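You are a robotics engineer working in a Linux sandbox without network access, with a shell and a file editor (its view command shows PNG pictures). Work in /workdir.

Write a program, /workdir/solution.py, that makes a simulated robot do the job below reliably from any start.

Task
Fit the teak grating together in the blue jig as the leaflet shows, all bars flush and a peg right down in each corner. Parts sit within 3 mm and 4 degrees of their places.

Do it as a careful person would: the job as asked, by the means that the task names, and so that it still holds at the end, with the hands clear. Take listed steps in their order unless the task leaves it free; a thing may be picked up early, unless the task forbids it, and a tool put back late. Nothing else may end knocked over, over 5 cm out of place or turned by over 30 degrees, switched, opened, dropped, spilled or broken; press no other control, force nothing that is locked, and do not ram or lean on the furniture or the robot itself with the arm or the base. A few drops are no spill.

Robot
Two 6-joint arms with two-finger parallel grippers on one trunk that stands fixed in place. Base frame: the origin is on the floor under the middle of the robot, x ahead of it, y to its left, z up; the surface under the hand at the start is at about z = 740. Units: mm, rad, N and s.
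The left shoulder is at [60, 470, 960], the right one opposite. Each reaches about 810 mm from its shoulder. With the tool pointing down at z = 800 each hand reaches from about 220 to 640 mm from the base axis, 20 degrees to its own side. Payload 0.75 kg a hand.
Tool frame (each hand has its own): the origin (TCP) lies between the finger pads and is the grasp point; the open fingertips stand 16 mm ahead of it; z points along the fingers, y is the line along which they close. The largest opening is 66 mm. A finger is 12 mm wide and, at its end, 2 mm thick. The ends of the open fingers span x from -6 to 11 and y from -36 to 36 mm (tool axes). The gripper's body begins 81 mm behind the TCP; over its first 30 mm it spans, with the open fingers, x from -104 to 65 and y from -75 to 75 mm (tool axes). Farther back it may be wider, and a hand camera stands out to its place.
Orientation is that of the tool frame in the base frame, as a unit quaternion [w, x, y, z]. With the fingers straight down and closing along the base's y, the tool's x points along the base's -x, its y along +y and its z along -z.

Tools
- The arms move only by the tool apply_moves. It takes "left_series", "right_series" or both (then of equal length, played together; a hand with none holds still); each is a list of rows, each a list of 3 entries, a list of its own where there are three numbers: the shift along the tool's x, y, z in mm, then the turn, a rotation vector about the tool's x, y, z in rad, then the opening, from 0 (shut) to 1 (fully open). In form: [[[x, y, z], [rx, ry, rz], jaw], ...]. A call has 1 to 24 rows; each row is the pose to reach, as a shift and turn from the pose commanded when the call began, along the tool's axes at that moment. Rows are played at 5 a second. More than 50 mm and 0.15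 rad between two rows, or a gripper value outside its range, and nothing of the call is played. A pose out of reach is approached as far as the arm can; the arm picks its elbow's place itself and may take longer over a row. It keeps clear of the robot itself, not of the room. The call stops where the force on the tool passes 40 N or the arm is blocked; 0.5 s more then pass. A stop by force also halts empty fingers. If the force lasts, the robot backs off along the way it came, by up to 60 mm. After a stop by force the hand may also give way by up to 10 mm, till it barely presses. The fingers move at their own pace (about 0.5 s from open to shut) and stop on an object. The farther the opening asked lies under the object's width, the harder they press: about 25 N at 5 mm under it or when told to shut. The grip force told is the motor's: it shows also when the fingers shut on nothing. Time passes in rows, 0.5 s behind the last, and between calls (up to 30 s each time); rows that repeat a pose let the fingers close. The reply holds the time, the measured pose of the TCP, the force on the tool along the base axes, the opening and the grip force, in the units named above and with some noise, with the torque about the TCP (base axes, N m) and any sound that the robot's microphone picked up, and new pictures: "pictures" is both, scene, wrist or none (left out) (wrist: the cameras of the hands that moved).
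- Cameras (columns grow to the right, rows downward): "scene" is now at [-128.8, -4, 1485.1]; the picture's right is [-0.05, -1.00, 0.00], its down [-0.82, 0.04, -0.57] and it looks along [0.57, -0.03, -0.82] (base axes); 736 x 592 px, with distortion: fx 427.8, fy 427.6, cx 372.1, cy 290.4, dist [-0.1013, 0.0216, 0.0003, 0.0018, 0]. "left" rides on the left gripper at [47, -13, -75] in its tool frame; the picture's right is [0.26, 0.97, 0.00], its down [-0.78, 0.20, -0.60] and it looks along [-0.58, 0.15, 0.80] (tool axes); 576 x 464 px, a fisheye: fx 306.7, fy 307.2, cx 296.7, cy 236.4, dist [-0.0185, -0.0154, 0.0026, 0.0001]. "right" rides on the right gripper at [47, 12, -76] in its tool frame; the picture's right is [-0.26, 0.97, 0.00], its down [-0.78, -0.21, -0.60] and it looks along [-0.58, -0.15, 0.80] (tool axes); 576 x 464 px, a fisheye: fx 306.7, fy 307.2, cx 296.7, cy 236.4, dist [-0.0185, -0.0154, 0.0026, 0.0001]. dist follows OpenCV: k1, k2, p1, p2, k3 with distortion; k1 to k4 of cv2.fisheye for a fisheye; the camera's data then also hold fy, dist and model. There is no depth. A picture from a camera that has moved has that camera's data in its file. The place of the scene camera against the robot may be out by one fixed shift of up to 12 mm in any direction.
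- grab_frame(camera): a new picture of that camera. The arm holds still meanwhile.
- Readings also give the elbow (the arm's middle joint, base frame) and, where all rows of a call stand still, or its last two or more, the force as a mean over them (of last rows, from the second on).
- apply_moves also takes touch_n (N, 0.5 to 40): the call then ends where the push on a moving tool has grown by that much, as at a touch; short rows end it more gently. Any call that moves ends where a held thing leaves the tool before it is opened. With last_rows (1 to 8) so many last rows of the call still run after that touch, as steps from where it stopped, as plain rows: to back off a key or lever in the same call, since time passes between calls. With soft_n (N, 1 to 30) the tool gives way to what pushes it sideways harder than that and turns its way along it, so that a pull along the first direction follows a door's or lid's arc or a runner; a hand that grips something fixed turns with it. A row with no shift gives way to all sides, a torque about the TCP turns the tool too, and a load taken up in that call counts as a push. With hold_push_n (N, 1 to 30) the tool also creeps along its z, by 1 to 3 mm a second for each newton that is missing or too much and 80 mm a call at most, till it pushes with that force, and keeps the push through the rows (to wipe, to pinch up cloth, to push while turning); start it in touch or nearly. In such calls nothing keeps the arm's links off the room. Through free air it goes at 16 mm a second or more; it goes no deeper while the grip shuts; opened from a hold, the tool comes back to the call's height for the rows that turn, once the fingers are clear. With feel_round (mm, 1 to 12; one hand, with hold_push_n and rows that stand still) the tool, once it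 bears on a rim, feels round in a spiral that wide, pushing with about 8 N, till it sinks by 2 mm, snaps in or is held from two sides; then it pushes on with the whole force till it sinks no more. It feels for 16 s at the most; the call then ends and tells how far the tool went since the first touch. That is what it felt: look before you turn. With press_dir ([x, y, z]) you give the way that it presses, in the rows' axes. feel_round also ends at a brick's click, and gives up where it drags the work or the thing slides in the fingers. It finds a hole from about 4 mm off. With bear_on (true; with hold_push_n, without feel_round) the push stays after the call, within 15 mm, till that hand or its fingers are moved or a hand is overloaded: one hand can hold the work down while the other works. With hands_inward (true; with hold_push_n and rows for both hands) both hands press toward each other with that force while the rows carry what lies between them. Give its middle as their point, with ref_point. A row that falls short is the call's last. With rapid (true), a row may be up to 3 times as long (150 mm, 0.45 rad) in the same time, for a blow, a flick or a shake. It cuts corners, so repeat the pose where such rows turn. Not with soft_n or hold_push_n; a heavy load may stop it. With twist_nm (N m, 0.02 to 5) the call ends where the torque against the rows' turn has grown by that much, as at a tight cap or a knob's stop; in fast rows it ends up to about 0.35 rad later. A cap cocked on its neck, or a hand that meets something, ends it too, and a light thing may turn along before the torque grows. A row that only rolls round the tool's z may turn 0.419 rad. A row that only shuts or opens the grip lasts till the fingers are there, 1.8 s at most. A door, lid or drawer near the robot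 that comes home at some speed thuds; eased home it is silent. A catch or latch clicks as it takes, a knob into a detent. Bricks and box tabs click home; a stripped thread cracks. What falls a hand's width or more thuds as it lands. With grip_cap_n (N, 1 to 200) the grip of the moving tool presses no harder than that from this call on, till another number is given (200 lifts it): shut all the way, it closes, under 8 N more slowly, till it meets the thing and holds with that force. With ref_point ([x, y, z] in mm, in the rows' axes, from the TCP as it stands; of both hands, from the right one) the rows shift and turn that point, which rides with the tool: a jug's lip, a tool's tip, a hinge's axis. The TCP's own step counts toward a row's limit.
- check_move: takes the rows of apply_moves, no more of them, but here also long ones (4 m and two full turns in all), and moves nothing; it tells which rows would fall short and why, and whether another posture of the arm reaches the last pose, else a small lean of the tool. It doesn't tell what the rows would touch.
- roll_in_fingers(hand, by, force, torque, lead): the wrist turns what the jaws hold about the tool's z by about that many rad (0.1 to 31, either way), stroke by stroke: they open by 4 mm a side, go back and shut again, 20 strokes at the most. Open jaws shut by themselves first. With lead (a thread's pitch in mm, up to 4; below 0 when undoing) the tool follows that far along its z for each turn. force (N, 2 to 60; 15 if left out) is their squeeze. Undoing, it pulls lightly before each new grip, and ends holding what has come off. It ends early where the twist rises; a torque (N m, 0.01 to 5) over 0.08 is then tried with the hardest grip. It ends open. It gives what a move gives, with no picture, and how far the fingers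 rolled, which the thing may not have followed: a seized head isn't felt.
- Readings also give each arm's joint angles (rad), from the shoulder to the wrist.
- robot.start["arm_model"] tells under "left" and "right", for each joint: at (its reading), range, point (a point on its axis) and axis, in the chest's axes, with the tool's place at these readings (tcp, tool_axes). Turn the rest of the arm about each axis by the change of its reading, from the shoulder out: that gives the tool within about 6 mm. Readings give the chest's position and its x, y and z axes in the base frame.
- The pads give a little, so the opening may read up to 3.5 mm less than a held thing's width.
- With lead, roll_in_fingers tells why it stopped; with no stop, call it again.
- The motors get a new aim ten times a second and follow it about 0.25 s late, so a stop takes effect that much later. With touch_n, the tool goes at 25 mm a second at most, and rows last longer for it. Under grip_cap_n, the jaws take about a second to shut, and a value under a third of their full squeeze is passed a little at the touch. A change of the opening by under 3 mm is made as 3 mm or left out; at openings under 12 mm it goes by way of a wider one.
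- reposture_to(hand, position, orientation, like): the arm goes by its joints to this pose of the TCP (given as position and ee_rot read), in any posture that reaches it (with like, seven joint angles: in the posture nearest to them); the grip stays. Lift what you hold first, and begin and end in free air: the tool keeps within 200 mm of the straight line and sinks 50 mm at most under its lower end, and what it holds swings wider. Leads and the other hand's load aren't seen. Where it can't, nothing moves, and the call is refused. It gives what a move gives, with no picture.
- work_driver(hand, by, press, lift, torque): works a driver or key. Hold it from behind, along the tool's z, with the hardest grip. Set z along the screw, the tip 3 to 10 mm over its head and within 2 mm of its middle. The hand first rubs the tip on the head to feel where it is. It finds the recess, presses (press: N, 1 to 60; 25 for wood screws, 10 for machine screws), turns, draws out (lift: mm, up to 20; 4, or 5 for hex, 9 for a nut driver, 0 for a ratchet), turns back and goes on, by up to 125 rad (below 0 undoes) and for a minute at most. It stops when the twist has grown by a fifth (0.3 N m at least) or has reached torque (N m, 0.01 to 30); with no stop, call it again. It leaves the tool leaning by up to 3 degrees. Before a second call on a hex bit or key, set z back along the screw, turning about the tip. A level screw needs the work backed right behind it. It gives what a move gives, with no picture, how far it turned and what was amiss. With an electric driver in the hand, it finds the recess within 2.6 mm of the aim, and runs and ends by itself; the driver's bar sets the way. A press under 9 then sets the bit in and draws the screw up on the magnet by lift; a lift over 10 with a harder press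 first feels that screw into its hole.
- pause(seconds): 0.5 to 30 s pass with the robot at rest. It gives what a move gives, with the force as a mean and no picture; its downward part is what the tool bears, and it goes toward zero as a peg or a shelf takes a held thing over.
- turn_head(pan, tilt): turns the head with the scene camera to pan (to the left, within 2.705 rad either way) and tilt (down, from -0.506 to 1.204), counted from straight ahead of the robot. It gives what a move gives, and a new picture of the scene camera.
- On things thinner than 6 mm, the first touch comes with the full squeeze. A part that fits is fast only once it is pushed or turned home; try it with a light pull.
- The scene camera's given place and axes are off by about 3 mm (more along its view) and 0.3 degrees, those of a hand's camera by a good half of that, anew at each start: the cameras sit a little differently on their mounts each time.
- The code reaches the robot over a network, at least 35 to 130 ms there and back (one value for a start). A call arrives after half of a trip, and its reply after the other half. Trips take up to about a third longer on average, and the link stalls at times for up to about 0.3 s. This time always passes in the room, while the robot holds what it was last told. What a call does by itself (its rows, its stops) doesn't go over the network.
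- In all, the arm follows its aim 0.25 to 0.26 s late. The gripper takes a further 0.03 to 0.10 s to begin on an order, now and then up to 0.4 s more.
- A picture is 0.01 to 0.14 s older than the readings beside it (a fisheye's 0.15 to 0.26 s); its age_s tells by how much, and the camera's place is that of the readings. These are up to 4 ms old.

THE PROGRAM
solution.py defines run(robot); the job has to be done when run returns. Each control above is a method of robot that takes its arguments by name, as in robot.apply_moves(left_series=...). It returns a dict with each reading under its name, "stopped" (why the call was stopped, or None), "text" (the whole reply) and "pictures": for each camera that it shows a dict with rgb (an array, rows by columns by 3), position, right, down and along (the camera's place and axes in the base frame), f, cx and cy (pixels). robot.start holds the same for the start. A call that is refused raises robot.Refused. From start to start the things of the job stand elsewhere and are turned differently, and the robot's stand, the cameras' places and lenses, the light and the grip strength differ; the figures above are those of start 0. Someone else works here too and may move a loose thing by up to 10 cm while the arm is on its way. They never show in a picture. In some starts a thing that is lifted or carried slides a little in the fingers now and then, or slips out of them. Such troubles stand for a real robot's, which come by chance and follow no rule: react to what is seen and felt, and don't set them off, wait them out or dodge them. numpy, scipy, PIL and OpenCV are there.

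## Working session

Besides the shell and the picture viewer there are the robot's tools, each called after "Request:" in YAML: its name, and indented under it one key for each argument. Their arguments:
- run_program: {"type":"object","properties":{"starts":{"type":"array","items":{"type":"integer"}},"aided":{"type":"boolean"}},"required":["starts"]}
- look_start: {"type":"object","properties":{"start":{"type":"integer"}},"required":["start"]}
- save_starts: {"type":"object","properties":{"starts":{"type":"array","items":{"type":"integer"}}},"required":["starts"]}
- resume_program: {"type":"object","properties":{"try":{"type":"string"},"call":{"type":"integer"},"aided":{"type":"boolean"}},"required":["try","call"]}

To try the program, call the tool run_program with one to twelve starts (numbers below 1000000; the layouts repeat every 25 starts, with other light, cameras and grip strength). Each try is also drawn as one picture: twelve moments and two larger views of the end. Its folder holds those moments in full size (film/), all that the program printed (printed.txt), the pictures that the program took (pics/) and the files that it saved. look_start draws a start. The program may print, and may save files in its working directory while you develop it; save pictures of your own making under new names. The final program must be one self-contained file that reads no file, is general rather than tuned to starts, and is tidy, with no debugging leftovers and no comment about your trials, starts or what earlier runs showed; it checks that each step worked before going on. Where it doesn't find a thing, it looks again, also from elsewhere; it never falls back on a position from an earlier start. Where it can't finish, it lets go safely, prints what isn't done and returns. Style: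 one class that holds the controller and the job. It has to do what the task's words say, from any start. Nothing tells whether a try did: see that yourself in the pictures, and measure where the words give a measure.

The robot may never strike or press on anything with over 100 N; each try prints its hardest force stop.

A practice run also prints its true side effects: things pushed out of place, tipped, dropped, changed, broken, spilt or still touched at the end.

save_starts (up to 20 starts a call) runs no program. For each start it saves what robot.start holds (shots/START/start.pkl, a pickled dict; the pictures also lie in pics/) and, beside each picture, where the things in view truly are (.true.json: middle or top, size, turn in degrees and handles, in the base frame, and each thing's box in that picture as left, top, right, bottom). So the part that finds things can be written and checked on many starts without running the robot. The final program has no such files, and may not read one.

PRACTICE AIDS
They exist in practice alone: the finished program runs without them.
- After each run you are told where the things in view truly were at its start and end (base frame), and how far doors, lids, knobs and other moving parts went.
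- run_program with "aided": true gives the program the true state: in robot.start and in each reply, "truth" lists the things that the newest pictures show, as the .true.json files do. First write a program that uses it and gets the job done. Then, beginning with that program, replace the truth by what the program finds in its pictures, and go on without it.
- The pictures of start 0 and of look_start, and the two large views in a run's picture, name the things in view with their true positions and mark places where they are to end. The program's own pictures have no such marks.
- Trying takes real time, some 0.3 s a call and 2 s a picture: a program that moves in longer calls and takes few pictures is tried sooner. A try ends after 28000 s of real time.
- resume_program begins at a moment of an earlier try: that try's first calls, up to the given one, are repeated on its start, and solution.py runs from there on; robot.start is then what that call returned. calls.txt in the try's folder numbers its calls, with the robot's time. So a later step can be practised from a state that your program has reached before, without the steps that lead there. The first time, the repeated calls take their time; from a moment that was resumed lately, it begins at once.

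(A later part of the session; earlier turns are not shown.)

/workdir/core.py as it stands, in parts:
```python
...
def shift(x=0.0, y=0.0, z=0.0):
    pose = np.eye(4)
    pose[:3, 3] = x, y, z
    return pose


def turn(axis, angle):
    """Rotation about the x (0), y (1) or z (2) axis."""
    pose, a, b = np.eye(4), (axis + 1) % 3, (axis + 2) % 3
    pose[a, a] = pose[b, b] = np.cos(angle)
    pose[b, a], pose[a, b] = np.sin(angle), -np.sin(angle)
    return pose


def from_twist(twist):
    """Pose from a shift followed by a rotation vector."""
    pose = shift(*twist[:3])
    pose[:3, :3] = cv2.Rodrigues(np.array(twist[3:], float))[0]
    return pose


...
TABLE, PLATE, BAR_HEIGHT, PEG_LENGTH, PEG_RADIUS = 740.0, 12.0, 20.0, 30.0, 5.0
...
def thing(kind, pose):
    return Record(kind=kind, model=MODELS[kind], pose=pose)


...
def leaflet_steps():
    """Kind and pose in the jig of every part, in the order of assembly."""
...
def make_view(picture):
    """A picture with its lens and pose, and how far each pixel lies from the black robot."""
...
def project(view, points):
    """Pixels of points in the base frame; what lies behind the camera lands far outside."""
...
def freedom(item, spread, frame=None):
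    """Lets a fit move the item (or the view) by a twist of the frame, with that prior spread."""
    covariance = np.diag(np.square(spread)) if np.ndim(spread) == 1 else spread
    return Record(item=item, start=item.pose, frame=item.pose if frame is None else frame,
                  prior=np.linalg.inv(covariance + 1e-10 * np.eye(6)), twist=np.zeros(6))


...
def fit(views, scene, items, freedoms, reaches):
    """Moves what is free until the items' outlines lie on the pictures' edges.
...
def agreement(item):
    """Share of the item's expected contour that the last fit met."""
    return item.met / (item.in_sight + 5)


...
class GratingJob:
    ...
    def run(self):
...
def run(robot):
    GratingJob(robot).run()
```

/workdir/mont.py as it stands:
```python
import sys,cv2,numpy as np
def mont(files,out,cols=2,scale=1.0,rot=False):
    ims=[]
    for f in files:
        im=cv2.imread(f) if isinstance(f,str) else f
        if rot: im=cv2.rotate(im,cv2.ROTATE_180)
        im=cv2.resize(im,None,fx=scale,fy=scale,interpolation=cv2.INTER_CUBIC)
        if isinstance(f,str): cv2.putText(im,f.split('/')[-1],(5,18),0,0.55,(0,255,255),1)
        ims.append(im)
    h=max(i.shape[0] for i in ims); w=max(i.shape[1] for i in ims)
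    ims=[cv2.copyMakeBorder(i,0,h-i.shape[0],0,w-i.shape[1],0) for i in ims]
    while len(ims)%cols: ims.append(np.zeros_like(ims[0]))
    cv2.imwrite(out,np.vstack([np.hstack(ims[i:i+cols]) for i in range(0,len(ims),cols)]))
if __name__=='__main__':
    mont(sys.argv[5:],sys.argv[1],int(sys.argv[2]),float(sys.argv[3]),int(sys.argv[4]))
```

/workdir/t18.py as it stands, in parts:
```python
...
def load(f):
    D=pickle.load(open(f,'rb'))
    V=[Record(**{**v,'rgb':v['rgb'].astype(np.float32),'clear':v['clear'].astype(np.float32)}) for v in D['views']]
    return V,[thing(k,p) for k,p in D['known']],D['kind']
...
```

```bash
cd /workdir && python mont.py v/m1.jpg 2 1.3 0 runs/037_start12/pics/531_left.png runs/037_start12/pics/533_right.png runs/037_start13/pics/454_left.png runs/037_start13/pics/456_right.png
```

```text
(no output)
```

View /workdir/v/m1.jpg

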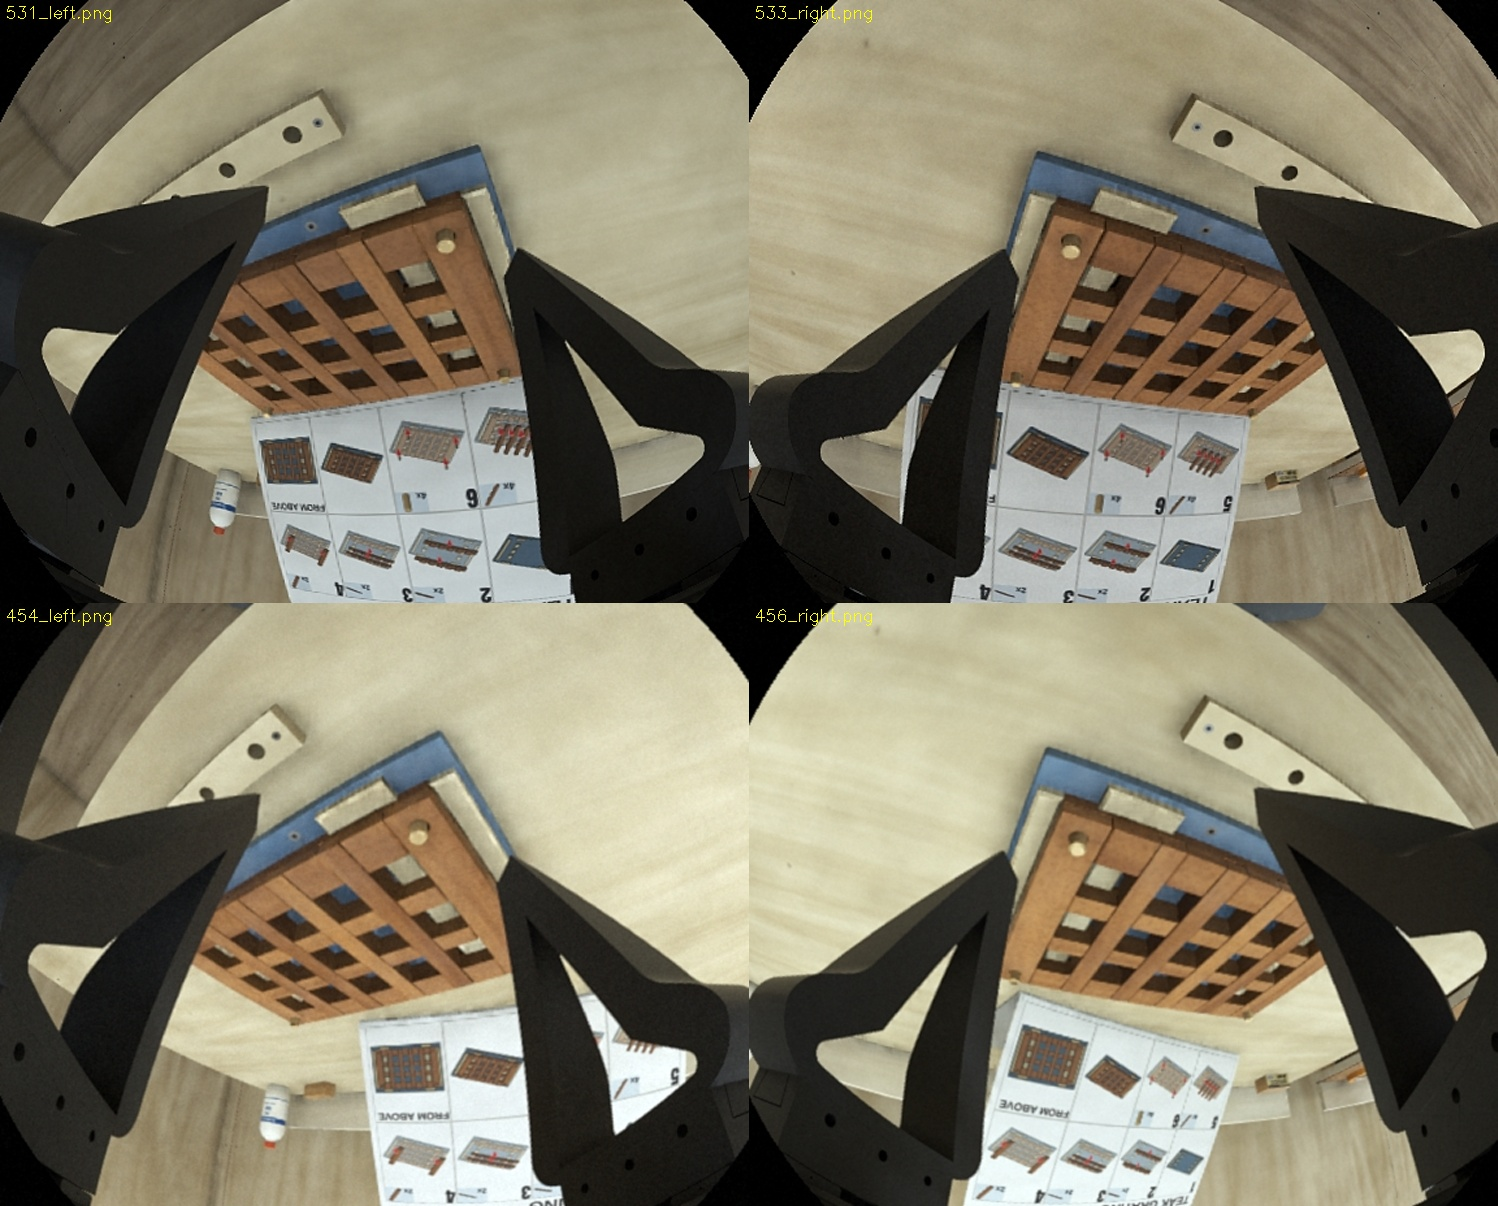

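```bash
cd /workdir && ls runs/037_start13/pics/*_left.png | tail -8; python - <<'EOF'
import cv2,glob
from mont import mont
fs=sorted(glob.glob('runs/037_start13/pics/*_left.png'))[-3:-1]
mont(fs+['runs/037_start13/film/11_1040s.png'],'v/m1.jpg',2,1.2,False)
EOF
```

```text
runs/037_start13/pics/420_left.png
runs/037_start13/pics/421_left.png
runs/037_start13/pics/423_left.png
runs/037_start13/pics/424_left.png
runs/037_start13/pics/428_left.png
runs/037_start13/pics/429_left.png
runs/037_start13/pics/431_left.png
runs/037_start13/pics/454_left.png
```

View /workdir/v/m1.jpg

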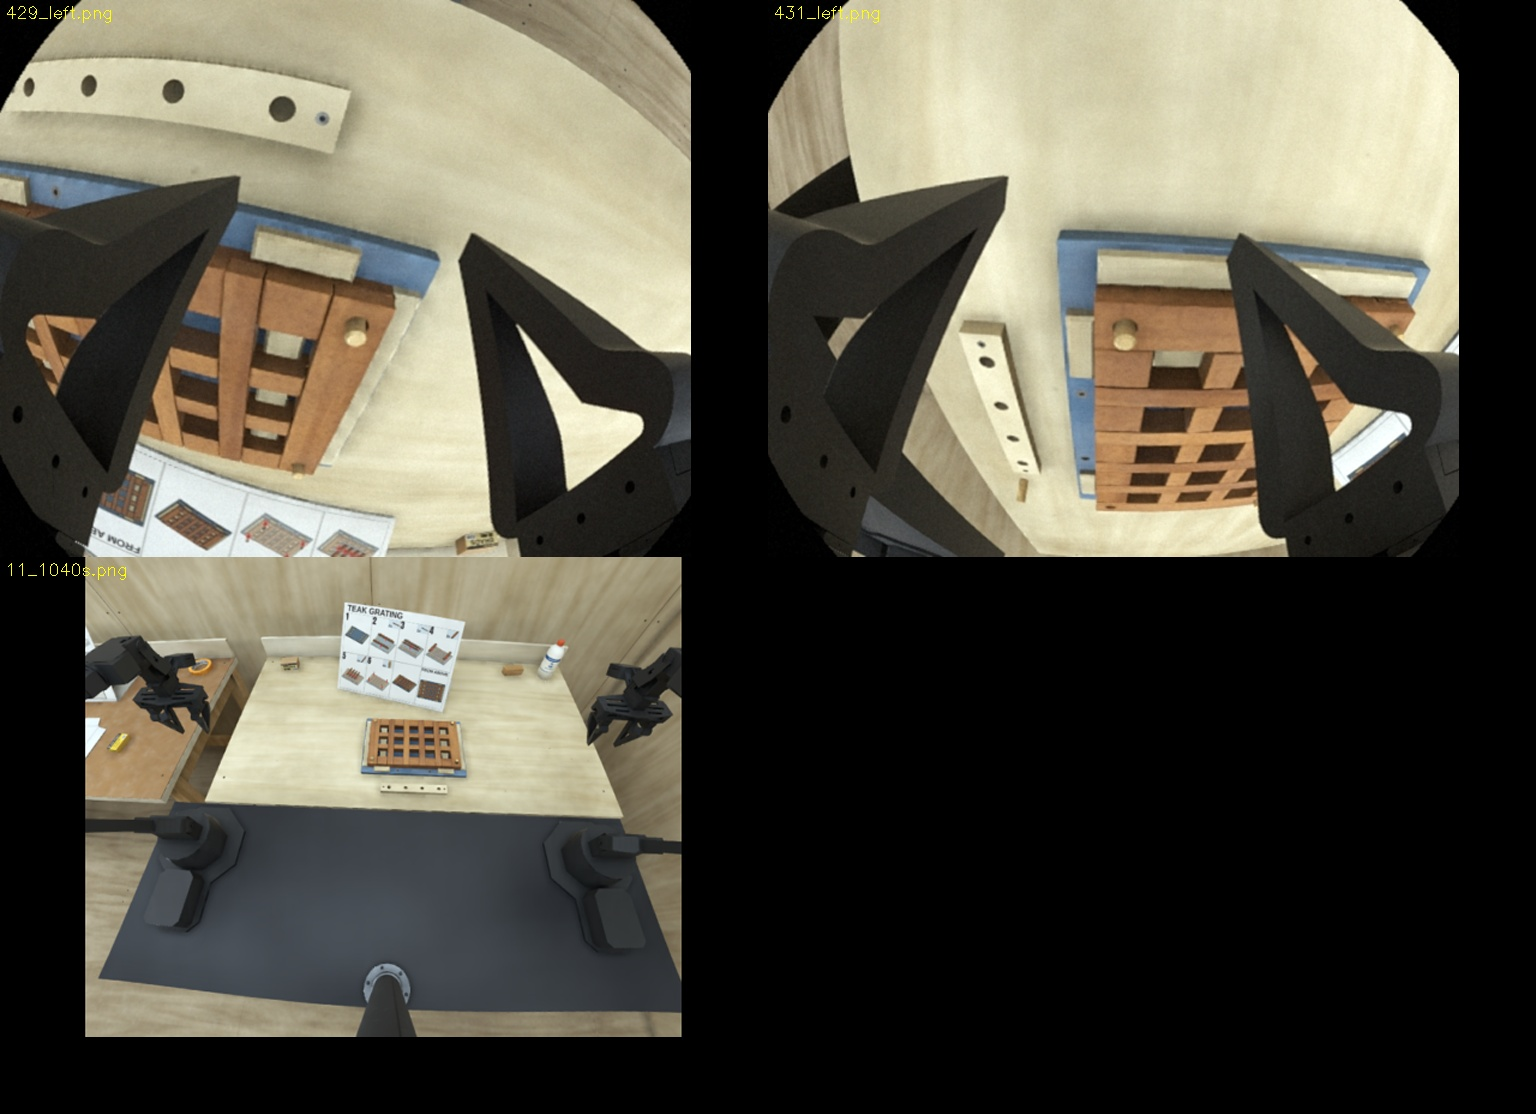

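Request:
run_program:
  starts: [18,19,20,21,22,23,24]

```text
start 18: the program ran to its end; ended at 1177 s after 444 calls; force stops 0; side effects: none; picture: runs/038_start18/film.png
truly, at the start (base frame, mm): long frame rail middle [596.0, 354.0, 750.0], turned 3.0 degrees; long bearer middle [543.0, 216.0, 750.0], turned 1.0 degrees; long bearer middle [597.0, 422.0, 750.0], turned -7.0 degrees; long frame rail middle [577.0, 279.0, 750.0], turned 5.0 degrees; short frame rail middle [453.0, -332.0, 750.0], turned -85.0 degrees; cross slat middle [553.0, -199.0, 750.0], turned -180.0 degrees; cross slat middle [517.0, -359.0, 750.0], turned -89.0 degrees; cross slat middle [575.0, -347.0, 750.0], turned -96.0 degrees; cross slat middle [364.0, -220.0, 750.0], turned 94.0 degrees; short frame rail middle [642.0, -321.0, 750.0], turned -88.0 degrees; oak peg middle [425.0, 152.0, 755.0], turned 23.0 degrees; oak peg middle [359.0, 87.0, 755.0], turned 22.0 degrees; oak peg middle [422.0, 53.0, 755.0], turned 70.0 degrees; oak peg middle [398.0, -85.0, 755.0], turned -90.0 degrees
truly, at the end (base frame, mm): long frame rail middle [484.0, -10.0, 762.0], turned -90.0 degrees; long bearer middle [540.0, -10.0, 762.0], turned -90.0 degrees; long bearer middle [590.0, -10.0, 762.0], turned 90.0 degrees; long frame rail middle [646.0, -10.0, 762.0], turned -90.0 degrees; short frame rail middle [565.0, 121.0, 762.0], turned 0.0 degrees; cross slat middle [565.0, 65.0, 762.0], turned 0.0 degrees; cross slat middle [565.0, -35.0, 762.0], turned 180.0 degrees; cross slat middle [565.0, 15.0, 762.0], turned 180.0 degrees; cross slat middle [565.0, -85.0, 762.0], turned 0.0 degrees; short frame rail middle [564.0, -141.0, 762.0], turned 180.0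 degrees; oak peg middle [484.0, 121.0, 767.0], turned 34.0 degrees; oak peg middle [645.0, -141.0, 767.0], turned 47.0 degrees; oak peg middle [646.0, 121.0, 767.0], turned -56.0 degrees
Part 3: it is not where it was
The grating is together.

start 19: the program ran to its end; ended at 1102 s after 428 calls; force stops 0; side effects: none; picture: runs/038_start19/film.png
truly, at the start (base frame, mm): long frame rail middle [524.0, 289.0, 750.0], turned -1.0 degrees; long bearer middle [561.0, 157.0, 750.0], turned 3.0 degrees; long bearer middle [462.0, 433.0, 750.0], turned -28.0 degrees; long frame rail middle [589.0, 213.0, 750.0], turned 2.0 degrees; short frame rail middle [402.0, -351.0, 750.0], turned -94.0 degrees; cross slat middle [346.0, -334.0, 750.0], turned -91.0 degrees; cross slat middle [456.0, -358.0, 750.0], turned -89.0 degrees; cross slat middle [497.0, -395.0, 750.0], turned -89.0 degrees; cross slat middle [704.0, -146.0, 750.0], turned -99.0 degrees; short frame rail middle [594.0, -370.0, 750.0], turned -102.0 degrees; oak peg middle [327.0, 83.0, 755.0], turned 78.0 degrees; oak peg middle [359.0, 107.0, 755.0], turned 125.0 degrees; oak peg middle [302.0, -89.0, 755.0], turned -120.0 degrees; oak peg middle [326.0, -126.0, 755.0], turned -136.0 degrees
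truly, at the end (base frame, mm): long frame rail middle [596.0, -60.0, 762.0], turned -90.0 degrees; long bearer middle [540.0, -60.0, 762.0], turned -90.0 degrees; long bearer middle [490.0, -60.0, 762.0], turned -90.0 degrees; long frame rail middle [434.0, -60.0, 762.0], turned -90.0 degrees; short frame rail middle [514.0, -191.0, 762.0], turned -180.0 degrees; cross slat middle [515.0, -85.0, 762.0], turned 180.0 degrees; cross slat middle [515.0, -35.0, 762.0], turned 180.0 degrees; cross slat middle [515.0, 15.0, 762.0], turned 180.0 degrees; cross slat middle [515.0, -135.0, 762.0], turned 180.0 degrees; short frame rail middle [514.0, 71.0, 762.0], turned 0.0 degrees; oak peg middle [596.0, -191.0, 767.0], turned 54.0 degrees; oak peg middle [433.0, 71.0, 767.0], turned 136.0 degrees; oak peg middle [434.0, -191.0, 767.0], turned -150.0 degrees; oak peg middle [596.0, 71.0, 767.0], turned -100.0 degrees
The grating is together.

start 20: the program ran to its end; ended at 1231 s after 454 calls; force stops 0; side effects: none; picture: runs/038_start20/film.png
truly, at the start (base frame, mm): long frame rail middle [546.0, 461.0, 750.0], turned 176.0 degrees; long bearer middle [611.0, 188.0, 750.0], turned -1.0 degrees; long bearer middle [557.0, 399.0, 750.0], turned 3.0 degrees; long frame rail middle [569.0, 314.0, 750.0], turned 15.0 degrees; short frame rail middle [439.0, -398.0, 750.0], turned -95.0 degrees; cross slat middle [375.0, -232.0, 750.0], turned -94.0 degrees; cross slat middle [500.0, -340.0, 750.0], turned -96.0 degrees; cross slat middle [714.0, -341.0, 750.0], turned -80.0 degrees; cross slat middle [655.0, -346.0, 750.0], turned 93.0 degrees; short frame rail middle [577.0, -308.0, 750.0], turned -104.0 degrees; oak peg middle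 [421.0, 32.0, 755.0], turned -2.0 degrees; oak peg middle [352.0, 3.0, 755.0], turned 24.0 degrees; oak peg middle [424.0, -76.0, 755.0], turned 142.0 degrees; oak peg middle [423.0, -182.0, 755.0], turned 65.0 degrees
truly, at the end (base frame, mm): long frame rail middle [646.0, -10.0, 762.0], turned 90.0 degrees; long bearer middle [540.0, -10.0, 762.0], turned -90.0 degrees; long bearer middle [590.0, -10.0, 762.0], turned -90.0 degrees; long frame rail middle [484.0, -10.0, 762.0], turned -90.0 degrees; short frame rail middle [565.0, -141.0, 762.0], turned -180.0 degrees; cross slat middle [565.0, 65.0, 762.0], turned 0.0 degrees; cross slat middle [565.0, 15.0, 762.0], turned -180.0 degrees; cross slat middle [565.0, -85.0, 762.0], turned -180.0 degrees; cross slat middle [565.0, -35.0, 762.0], turned 0.0 degrees; short frame rail middle [565.0, 121.0, 762.0], turned 0.0 degrees; oak peg middle [646.0, -141.0, 767.0], turned -59.0 degrees; oak peg middle [484.0, 121.0, 767.0], turned 37.0 degrees; oak peg middle [645.0, 121.0, 767.0], turned 173.0 degrees
Part 1: the fingers did not shut on it
The grating is together.

start 21: the program ran to its end; ended at 1125 s after 407 calls; force stops 0; side effects: none; picture: runs/038_start21/film.png
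truly, at the start (base frame, mm): long frame rail middle [487.0, 281.0, 750.0], turned -2.0 degrees; long bearer middle [395.0, 162.0, 750.0], turned 2.0 degrees; long bearer middle [426.0, 371.0, 750.0], turned -167.0 degrees; long frame rail middle [478.0, 219.0, 750.0], turned 1.0 degrees; short frame rail middle [353.0, -341.0, 750.0], turned -95.0 degrees; cross slat middle [281.0, -374.0, 750.0], turned 100.0 degrees; cross slat middle [410.0, -382.0, 750.0], turned -90.0 degrees; cross slat middle [725.0, -275.0, 750.0], turned -130.0 degrees; cross slat middle [479.0, -385.0, 750.0], turned -92.0 degrees; short frame rail middle [561.0, -362.0, 750.0], turned -89.0 degrees; oak peg middle [271.0, 26.0, 755.0], turned 143.0 degrees; oak peg middle [340.0, -64.0, 755.0], turned 68.0 degrees; oak peg middle [333.0, -96.0, 755.0], turned -174.0 degrees; oak peg middle [259.0, -184.0, 755.0], turned -137.0 degrees
truly, at the end (base frame, mm): long frame rail middle [546.0, -60.0, 762.0], turned -90.0 degrees; long bearer middle [490.0, -60.0, 762.0], turned -90.0 degrees; long bearer middle [440.0, -60.0, 762.0], turned -90.0 degrees; long frame rail middle [384.0, -60.0, 762.0], turned -90.0 degrees; short frame rail middle [464.0, -191.0, 762.0], turned 0.0 degrees; cross slat middle [465.0, -85.0, 762.0], turned -180.0 degrees; cross slat middle [465.0, -35.0, 762.0], turned 180.0 degrees; cross slat middle [465.0, -135.0, 762.0], turned 180.0 degrees; cross slat middle [465.0, 15.0, 762.0], turned -180.0 degrees; short frame rail middle [465.0, 71.0, 762.0], turned 0.0 degrees; oak peg middle [546.0, -191.0, 767.0], turned 99.0 degrees; oak peg middle [384.0, 71.0, 767.0], turned 79.0 degrees; oak peg middle [383.0, -190.0, 767.0], turned 152.0 degrees
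The grating is together.

start 22: the program ran to its end; ended at 1509 s after 583 calls; force stops 0; side effects: none; picture: runs/038_start22/film.png
truly, at the start (base frame, mm): long frame rail middle [504.0, 287.0, 750.0], turned -2.0 degrees; long bearer middle [508.0, 150.0, 750.0], turned 1.0 degrees; long bearer middle [521.0, 383.0, 750.0], turned -18.0 degrees; long frame rail middle [480.0, 224.0, 750.0], turned 0.0 degrees; short frame rail middle [390.0, -365.0, 750.0], turned -95.0 degrees; cross slat middle [331.0, -468.0, 750.0], turned 88.0 degrees; cross slat middle [505.0, -367.0, 750.0], turned -89.0 degrees; cross slat middle [577.0, -363.0, 750.0], turned -89.0 degrees; cross slat middle [622.0, -343.0, 750.0], turned 92.0 degrees; short frame rail middle [695.0, -329.0, 750.0], turned 100.0 degrees; oak peg middle [344.0, 114.0, 755.0], turned 55.0 degrees; oak peg middle [385.0, -64.0, 755.0], turned -144.0 degrees; oak peg middle [324.0, -108.0, 755.0], turned -141.0 degrees; oak peg middle [360.0, -184.0, 755.0], turned -95.0 degrees
truly, at the end (base frame, mm): long frame rail middle [596.0, -60.0, 762.0], turned -90.0 degrees; long bearer middle [540.0, -60.0, 762.0], turned -90.0 degrees; long bearer middle [490.0, -60.0, 762.0], turned -90.0 degrees; long frame rail middle [434.0, -60.0, 762.0], turned -90.0 degrees; short frame rail middle [515.0, 71.0, 762.0], turned 0.0 degrees; cross slat middle [515.0, -135.0, 762.0], turned 0.0 degrees; cross slat middle [515.0, -85.0, 762.0], turned 180.0 degrees; cross slat middle [515.0, -35.0, 762.0], turned 180.0 degrees; cross slat middle [515.0, 15.0, 762.0], turned 0.0 degrees; short frame rail middle [514.0, -191.0, 762.0], turned 0.0 degrees; oak peg middle [434.0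, 72.0, 767.0], turned 59.0 degrees; oak peg middle [596.0, 71.0, 767.0], turned -111.0 degrees; oak peg middle [596.0, -191.0, 767.0], turned -158.0 degrees; oak peg middle [433.0, -191.0, 767.0], turned -139.0 degrees
Part 1: it slipped out of the fingers
Part 5: it slipped out of the fingers
Part 5: it slipped out of the fingers
Part 8: it slipped out of the fingers
The grating is together.

start 23: the program ran to its end; ended at 1136 s after 439 calls; force stops 0; side effects: none; picture: runs/038_start23/film.png
truly, at the start (base frame, mm): long frame rail middle [495.0, 389.0, 750.0], turned 1.0 degrees; long bearer middle [555.0, 247.0, 750.0], turned -14.0 degrees; long bearer middle [482.0, 563.0, 750.0], turned 43.0 degrees; long frame rail middle [500.0, 329.0, 750.0], turned 3.0 degrees; short frame rail middle [411.0, -241.0, 750.0], turned -88.0 degrees; cross slat middle [343.0, -306.0, 750.0], turned -95.0 degrees; cross slat middle [462.0, -269.0, 750.0], turned -92.0 degrees; cross slat middle [535.0, -281.0, 750.0], turned -93.0 degrees; cross slat middle [670.0, -284.0, 750.0], turned -73.0 degrees; short frame rail middle [598.0, -347.0, 750.0], turned 92.0 degrees; oak peg middle [371.0, 179.0, 755.0], turned 69.0 degrees; oak peg middle [291.0, 155.0, 755.0], turned 40.0 degrees; oak peg middle [324.0, 157.0, 755.0], turned 161.0 degrees; oak peg middle [373.0, 120.0, 755.0], turned -145.0 degrees
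truly, at the end (base frame, mm): long frame rail middle [434.0, 40.0, 762.0], turned -90.0 degrees; long bearer middle [540.0, 40.0, 762.0], turned -90.0 degrees; long bearer middle [490.0, 40.0, 762.0], turned -90.0 degrees; long frame rail middle [596.0, 40.0, 762.0], turned 90.0 degrees; short frame rail middle [515.0, 171.0, 762.0], turned 0.0 degrees; cross slat middle [514.0, 15.0, 762.0], turned 0.0 degrees; cross slat middle [515.0, 115.0, 762.0], turned 0.0 degrees; cross slat middle [515.0, 65.0, 762.0], turned 0.0 degrees; cross slat middle [514.0, -35.0, 762.0], turned 0.0 degrees; short frame rail middle [514.0, -91.0, 762.0], turned 0.0 degrees; oak peg middle [595.0, 171.0, 767.0], turned 76.0 degrees; oak peg middle [433.0, -91.0, 767.0], turned -34.0 degrees; oak peg middle [434.0, 172.0, 767.0], turned -169.0 degrees; oak peg middle [596.0, -91.0, 767.0], turned -177.0 degrees
The grating is together.

start 24: the program ran to its end; ended at 1153 s after 460 calls; force stops 0; side effects: none; picture: runs/038_start24/film.png
truly, at the start (base frame, mm): long frame rail middle [495.0, 282.0, 750.0], turned -3.0 degrees; long bearer middle [547.0, 157.0, 750.0], turned -6.0 degrees; long bearer middle [450.0, 447.0, 750.0], turned 9.0 degrees; long frame rail middle [465.0, 217.0, 750.0], turned 0.0 degrees; short frame rail middle [399.0, -359.0, 750.0], turned -89.0 degrees; cross slat middle [345.0, -376.0, 750.0], turned -88.0 degrees; cross slat middle [451.0, -384.0, 750.0], turned -86.0 degrees; cross slat middle [674.0, -344.0, 750.0], turned -88.0 degrees; cross slat middle [507.0, -351.0, 750.0], turned -88.0 degrees; short frame rail middle [599.0, -367.0, 750.0], turned -75.0 degrees; oak peg middle [355.0, 90.0, 755.0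], turned 50.0 degrees; oak peg middle [390.0, -26.0, 755.0], turned 125.0 degrees; oak peg middle [318.0, -53.0, 755.0], turned 2.0 degrees; oak peg middle [304.0, -201.0, 755.0], turned 112.0 degrees
truly, at the end (base frame, mm): long frame rail middle [434.0, -60.0, 762.0], turned 90.0 degrees; long bearer middle [490.0, -60.0, 762.0], turned -90.0 degrees; long bearer middle [540.0, -60.0, 762.0], turned -90.0 degrees; long frame rail middle [596.0, -60.0, 762.0], turned -90.0 degrees; short frame rail middle [516.0, 71.0, 762.0], turned 0.0 degrees; cross slat middle [515.0, -85.0, 762.0], turned 0.0 degrees; cross slat middle [515.0, -35.0, 762.0], turned -180.0 degrees; cross slat middle [515.0, -135.0, 762.0], turned -180.0 degrees; cross slat middle [515.0, 15.0, 762.0], turned -180.0 degrees; short frame rail middle [514.0, -191.0, 762.0], turned 0.0 degrees; oak peg middle [434.0, 71.0, 767.0], turned 55.0 degrees; oak peg middle [596.0, -191.0, 767.0], turned -34.0 degrees; oak peg middle [433.0, -192.0, 767.0], turned 163.0 degrees
The grating is together.
```

```bash
cd /workdir && cat runs/038_start18/pics/$(ls runs/038_start18/pics | grep right.json | tail -1); echo; tail -12 runs/038_start18/calls.txt | cut -c1-160; ls runs/038_start18
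```

```text
{"position": [334.7, -184.8, 948.5], "right": [-0.3905, 0.9148, 0.1029], "down": [0.6262, 0.1819, 0.7581], "along": [0.6748, 0.3605, -0.644], "f": 306.7, "cx": 296.7, "cy": 236.4, "fy": 307.2, "dist": [-0.0185, -0.0154, 0.0026, 0.0001], "model": "fisheye", "age_s": 0.216}
433 1135.6 s apply_moves
434 1137.0 s apply_moves
435 1138.6 s apply_moves
436 1144.2 s apply_moves
437 1147.2 s apply_moves
438 1153.0 s apply_moves
439 1154.0 s apply_moves
440 1159.2 s apply_moves
441 1163.4 s apply_moves
442 1167.6 s apply_moves
443 1172.0 s apply_moves
444 1176.8 s apply_moves
calls.txt
film
film.png
pics
printed.txt
solution.py
```

```bash
cd /workdir && cat > t40.py <<'EOF'
import sys,glob,json,cv2,numpy as np
from core import *
from mont import mont
def check(run,cx,cy,px,py):
    jig=thing('jig',shift(cx,cy,TABLE)@turn(2,np.pi/2))
    parts=[thing(k,jig.pose@p) for k,p in leaflet_steps()]
    bars=[p for p in parts if p.kind!='peg']
    peg=min((p for p in parts if p.kind=='peg'),key=lambda p:np.linalg.norm(p.pose[:2,3]-[px,py]))
    place=peg.pose.copy(); out=[]
    for f in sorted(glob.glob(run+'/pics/*t.png'))[-45:]:
        pic=json.load(open(f[:-4]+'.json')); pic['rgb']=cv2.imread(f)[...,::-1].copy()
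        v=make_view(pic); g=v.pose
        d=np.linalg.norm(g[:3,3]-place[:3,3])
        if d>260 or g[2,3]<880: continue
        best=None
        for tilt in ((0,0),(.08,0),(-.08,0),(0,.08),(0,-.08)):
            v.pose=g@from_twist([0,0,0,*tilt,0])
            fit([v],[jig]+bars,[jig]+bars,[freedom(v,[15,15,15,.08,.08,.08])],(30,24,16,12,8,5,3,3))
            s=sum(i.met for i in [jig]+bars)/(1+sum(i.in_sight for i in [jig]+bars))
            if not best or s>best[0]: best=s,v.pose
            if s>.7: break
        v.pose=best[1]
        if best[0]<.6: continue
        peg.pose=place.copy()
        fit([v],[jig]+bars+[peg],[peg],[freedom(peg,[.4,.4,5,0,0,0],shift(*place[:3,3]))],(8,5,3,3))
        if peg.met>6 and agreement(peg)>.4:
            out.append((f,round(peg.pose[2,3],1),peg.met,peg.in_sight,project(v,place[:3,3]+[0,0,10]),d))
    print(run,[(o[0][-13:-4],float(o[1]),o[2],o[3]) for o in out])
    o=min(out,key=lambda o:o[5]); im=cv2.imread(o[0]); u,w=o[4].astype(int)
    im=cv2.copyMakeBorder(im,60,60,60,60,0)[w:w+120,u:u+120]; im=cv2.resize(im,None,fx=3.5,fy=3.5,interpolation=cv2.INTER_CUBIC)
    cv2.putText(im,run[-7:]+' '+o[0][-13:-4],(5,18),0,.6,(0,255,255),2)
    return im
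ims=[check(*a) for a in [('runs/037_start12',565,-10,484,-141),('runs/037_start13',465,-60,546,71),('runs/038_start18',565,-10,484,-141),('runs/038_start20',565,-10,484,-141),('runs/038_start21',465,-60,546,71),('runs/038_start24',515,-60,596,71)]]
mont(ims,'v/m1.jpg',3)
EOF
python t40.py
```

```text
runs/037_start12 [('527_right', 767.3, 15, 19), ('529_right', 767.3, 16, 20), ('533_right', 766.6, 14, 14)]
runs/037_start13 [('/379_left', 766.5, 21, 21), ('/383_left', 767.0, 18, 20)]
runs/038_start18 [('489_right', 767.6, 12, 19), ('491_right', 767.0, 15, 17), ('496_right', 766.4, 14, 14)]
runs/038_start20 [('499_right', 767.5, 12, 20), ('500_right', 767.4, 15, 20), ('502_right', 768.3, 11, 18), ('506_right', 767.2, 12, 15)]
runs/038_start21 [('/377_left', 767.0, 21, 21), ('/379_left', 767.7, 16, 19), ('/381_left', 767.1, 19, 19)]
runs/038_start24 [('/434_left', 766.7, 15, 18)]
```

View /workdir/v/m1.jpg

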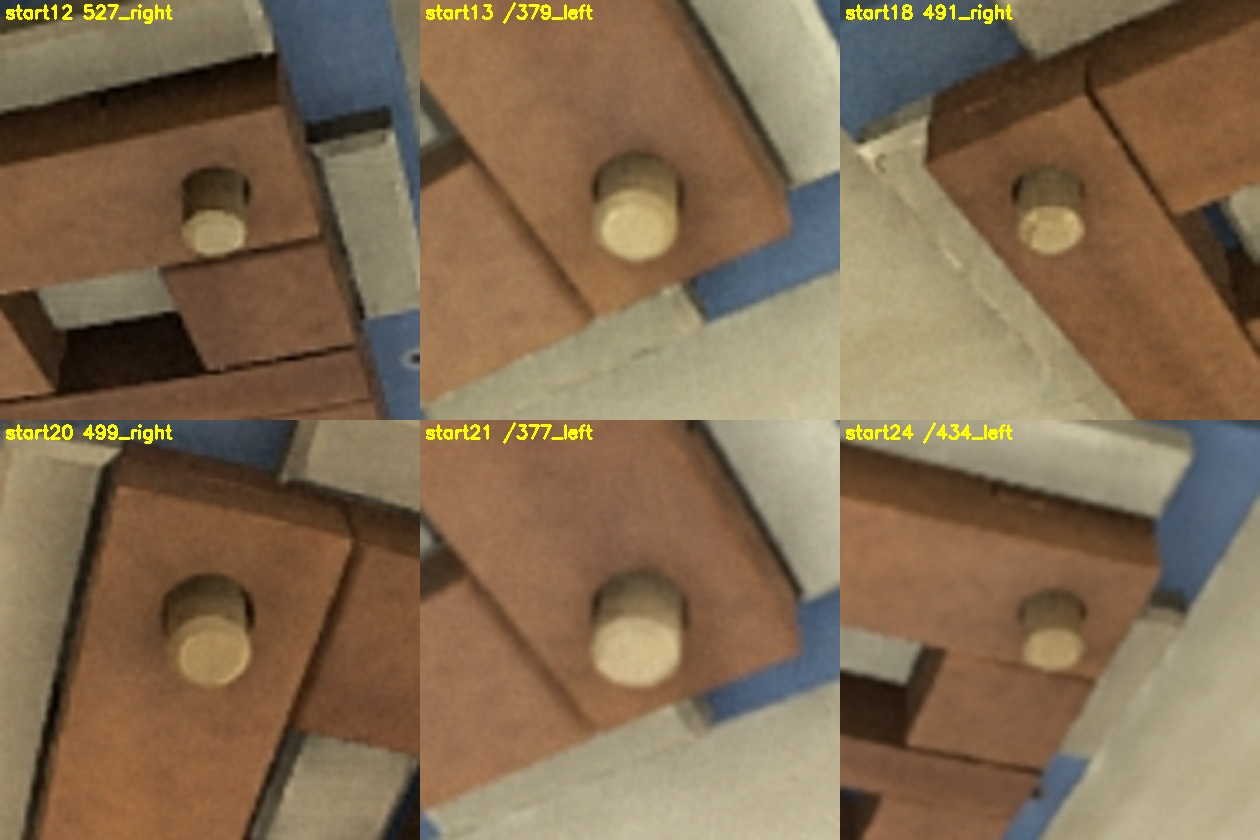

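```bash
cd /workdir; ls runs/038_start20/pics/*.png | sed -n 12,32p | xargs -n1 basename | tr '\n' ' '; echo; cat runs/038_start20/printed.txt; sed -n 1,50p runs/038_start20/calls.txt | awk '{printf "%s:%s:%s ", $1,$2,substr($4,1,5)}'
```

```text
020_right.png 021_right.png 023_right.png 028_left.png 029_left.png 030_left.png 040_left.png 044_scene.png 045_left.png 048_left.png 050_left.png 051_left.png 055_left.png 056_left.png 057_left.png 061_left.png 062_left.png 064_left.png 065_left.png 066_left.png 068_left.png 
Part 1: the fingers did not shut on it
The grating is together.
1:0.8:repos 2:1.7:repos 3:5.4:apply 4:9.1:apply 5:9.2:grab_ 6:18.0:apply 7:22.9:apply 8:26.5:apply 9:32.2:apply 10:35.6:apply 11:41.3:apply 12:46.2:apply 13:51.0:apply 14:54.6:apply 15:60.4:apply 16:63.6:apply 17:69.4:apply 18:88.9:apply 19:91.1:apply 20:93.3:apply 21:94.8:apply 22:96.1:apply 23:97.3:apply 24:98.6:apply 25:99.8:apply 26:101.0:apply 27:102.3:apply 28:103.7:apply 29:105.4:apply 30:110.9:apply 31:112.9:apply 32:113.0:grab_ 33:120.8:apply 34:126.5:apply 35:127.7:apply 36:132.3:apply 37:135.5:apply 38:151.2:apply 39:154.4:apply 40:156.4:apply 41:157.9:apply 42:159.2:apply 43:160.4:apply 44:162.5:apply 45:168.6:apply 46:171.5:apply 47:173.2:apply 48:174.8:apply 49:176.1:apply 50:177.9:apply 
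```

```bash
cd /workdir && ls runs/037_start16/pics/*.png | xargs -n1 basename | tr '\n' ' ' | sed 's/.png//g' | cut -c1-2600
```

```text
000_left 000_right 000_scene 006_scene 007_left 009_left 010_left 012_left 014_left 018_right 020_right 021_right 023_right 025_right 029_left 031_left 032_left 037_left 038_left 040_left 041_left 042_left 044_left 045_left 046_left 047_left 050_left 051_left 056_left 059_left 062_left 063_left 065_left 066_left 069_left 071_left 072_left 074_left 075_left 076_left 077_left 078_left 080_left 082_left 083_left 088_left 089_left 092_left 093_left 095_right 098_left 100_left 101_left 105_left 108_left 109_left 110_left 111_left 113_left 114_left 119_left 121_left 124_left 126_left 127_left 128_left 133_left 135_left 136_left 138_left 139_left 140_left 141_left 142_left 144_left 145_left 150_left 152_left 154_left 155_left 158_right 159_right 160_right 162_right 163_right 166_right 167_right 168_right 169_right 170_right 173_right 177_right 178_right 180_right 184_left 185_left 186_left 189_left 190_left 192_left 193_left 194_left 195_left 196_left 198_left 199_left 203_left 204_left 207_left 209_right 210_right 211_right 212_right 217_right 218_right 219_right 220_right 221_right 223_right 224_right 229_right 231_right 233_right 235_scene 237_right 239_right 240_right 241_right 244_left 246_right 248_right 249_right 250_right 254_right 255_right 256_right 257_right 258_right 259_right 260_right 261_right 263_right 265_right 266_right 270_right 272_right 274_right 277_left 279_right 280_right 281_right 282_right 285_right 287_right 288_right 289_right 290_right 291_right 293_right 297_right 298_right 300_right 304_left 305_left 306_left 309_left 310_left 311_left 312_left 313_left 314_left 315_left 316_left 317_left 318_left 319_left 321_left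 323_left 327_left 328_left 330_left 333_right 334_right 336_right 341_right 342_right 343_right 344_right 345_right 347_right 351_right 352_right 355_right 358_left 359_left 360_left 361_left 364_left 365_left 366_left 367_left 368_left 369_left 370_left 371_left 372_left 374_left 376_left 377_left 381_left 382_left 384_left 386_right 387_right 388_right 391_right 392_right 394_right 395_right 396_right 398_right 399_right 403_right 405_right 407_right 409_right 410_right 411_right 416_right 418_right 419_right 420_right 421_right 423_right 425_right 426_right 427_right 429_right 430_right 434_right 436_right 439_right 442_left 444_right 446_left 447_left 448_left 449_left 452_left 453_left 455_left 456_left 457_left 459_left 463_left 464_left 466_left 469_right 470_right 471_right 475_right 476_right 478_right 479_right 481_right 485_right 486_right 488_right 491_left 492_left 493_left 497_left 498_left 499_left 501_le
```

```bash
cd /workdir && P=runs/038_start20/pics; Q=runs/037_start16/pics; python mont.py v/m1.jpg 4 0.68 0 $P/028_left.png $P/029_left.png $P/030_left.png $P/040_left.png $Q/217_right.png $Q/220_right.png $Q/223_right.png $Q/224_right.png $Q/229_right.png $Q/231_right.png $Q/233_right.png $Q/237_right.png
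```

```text
(no output)
```

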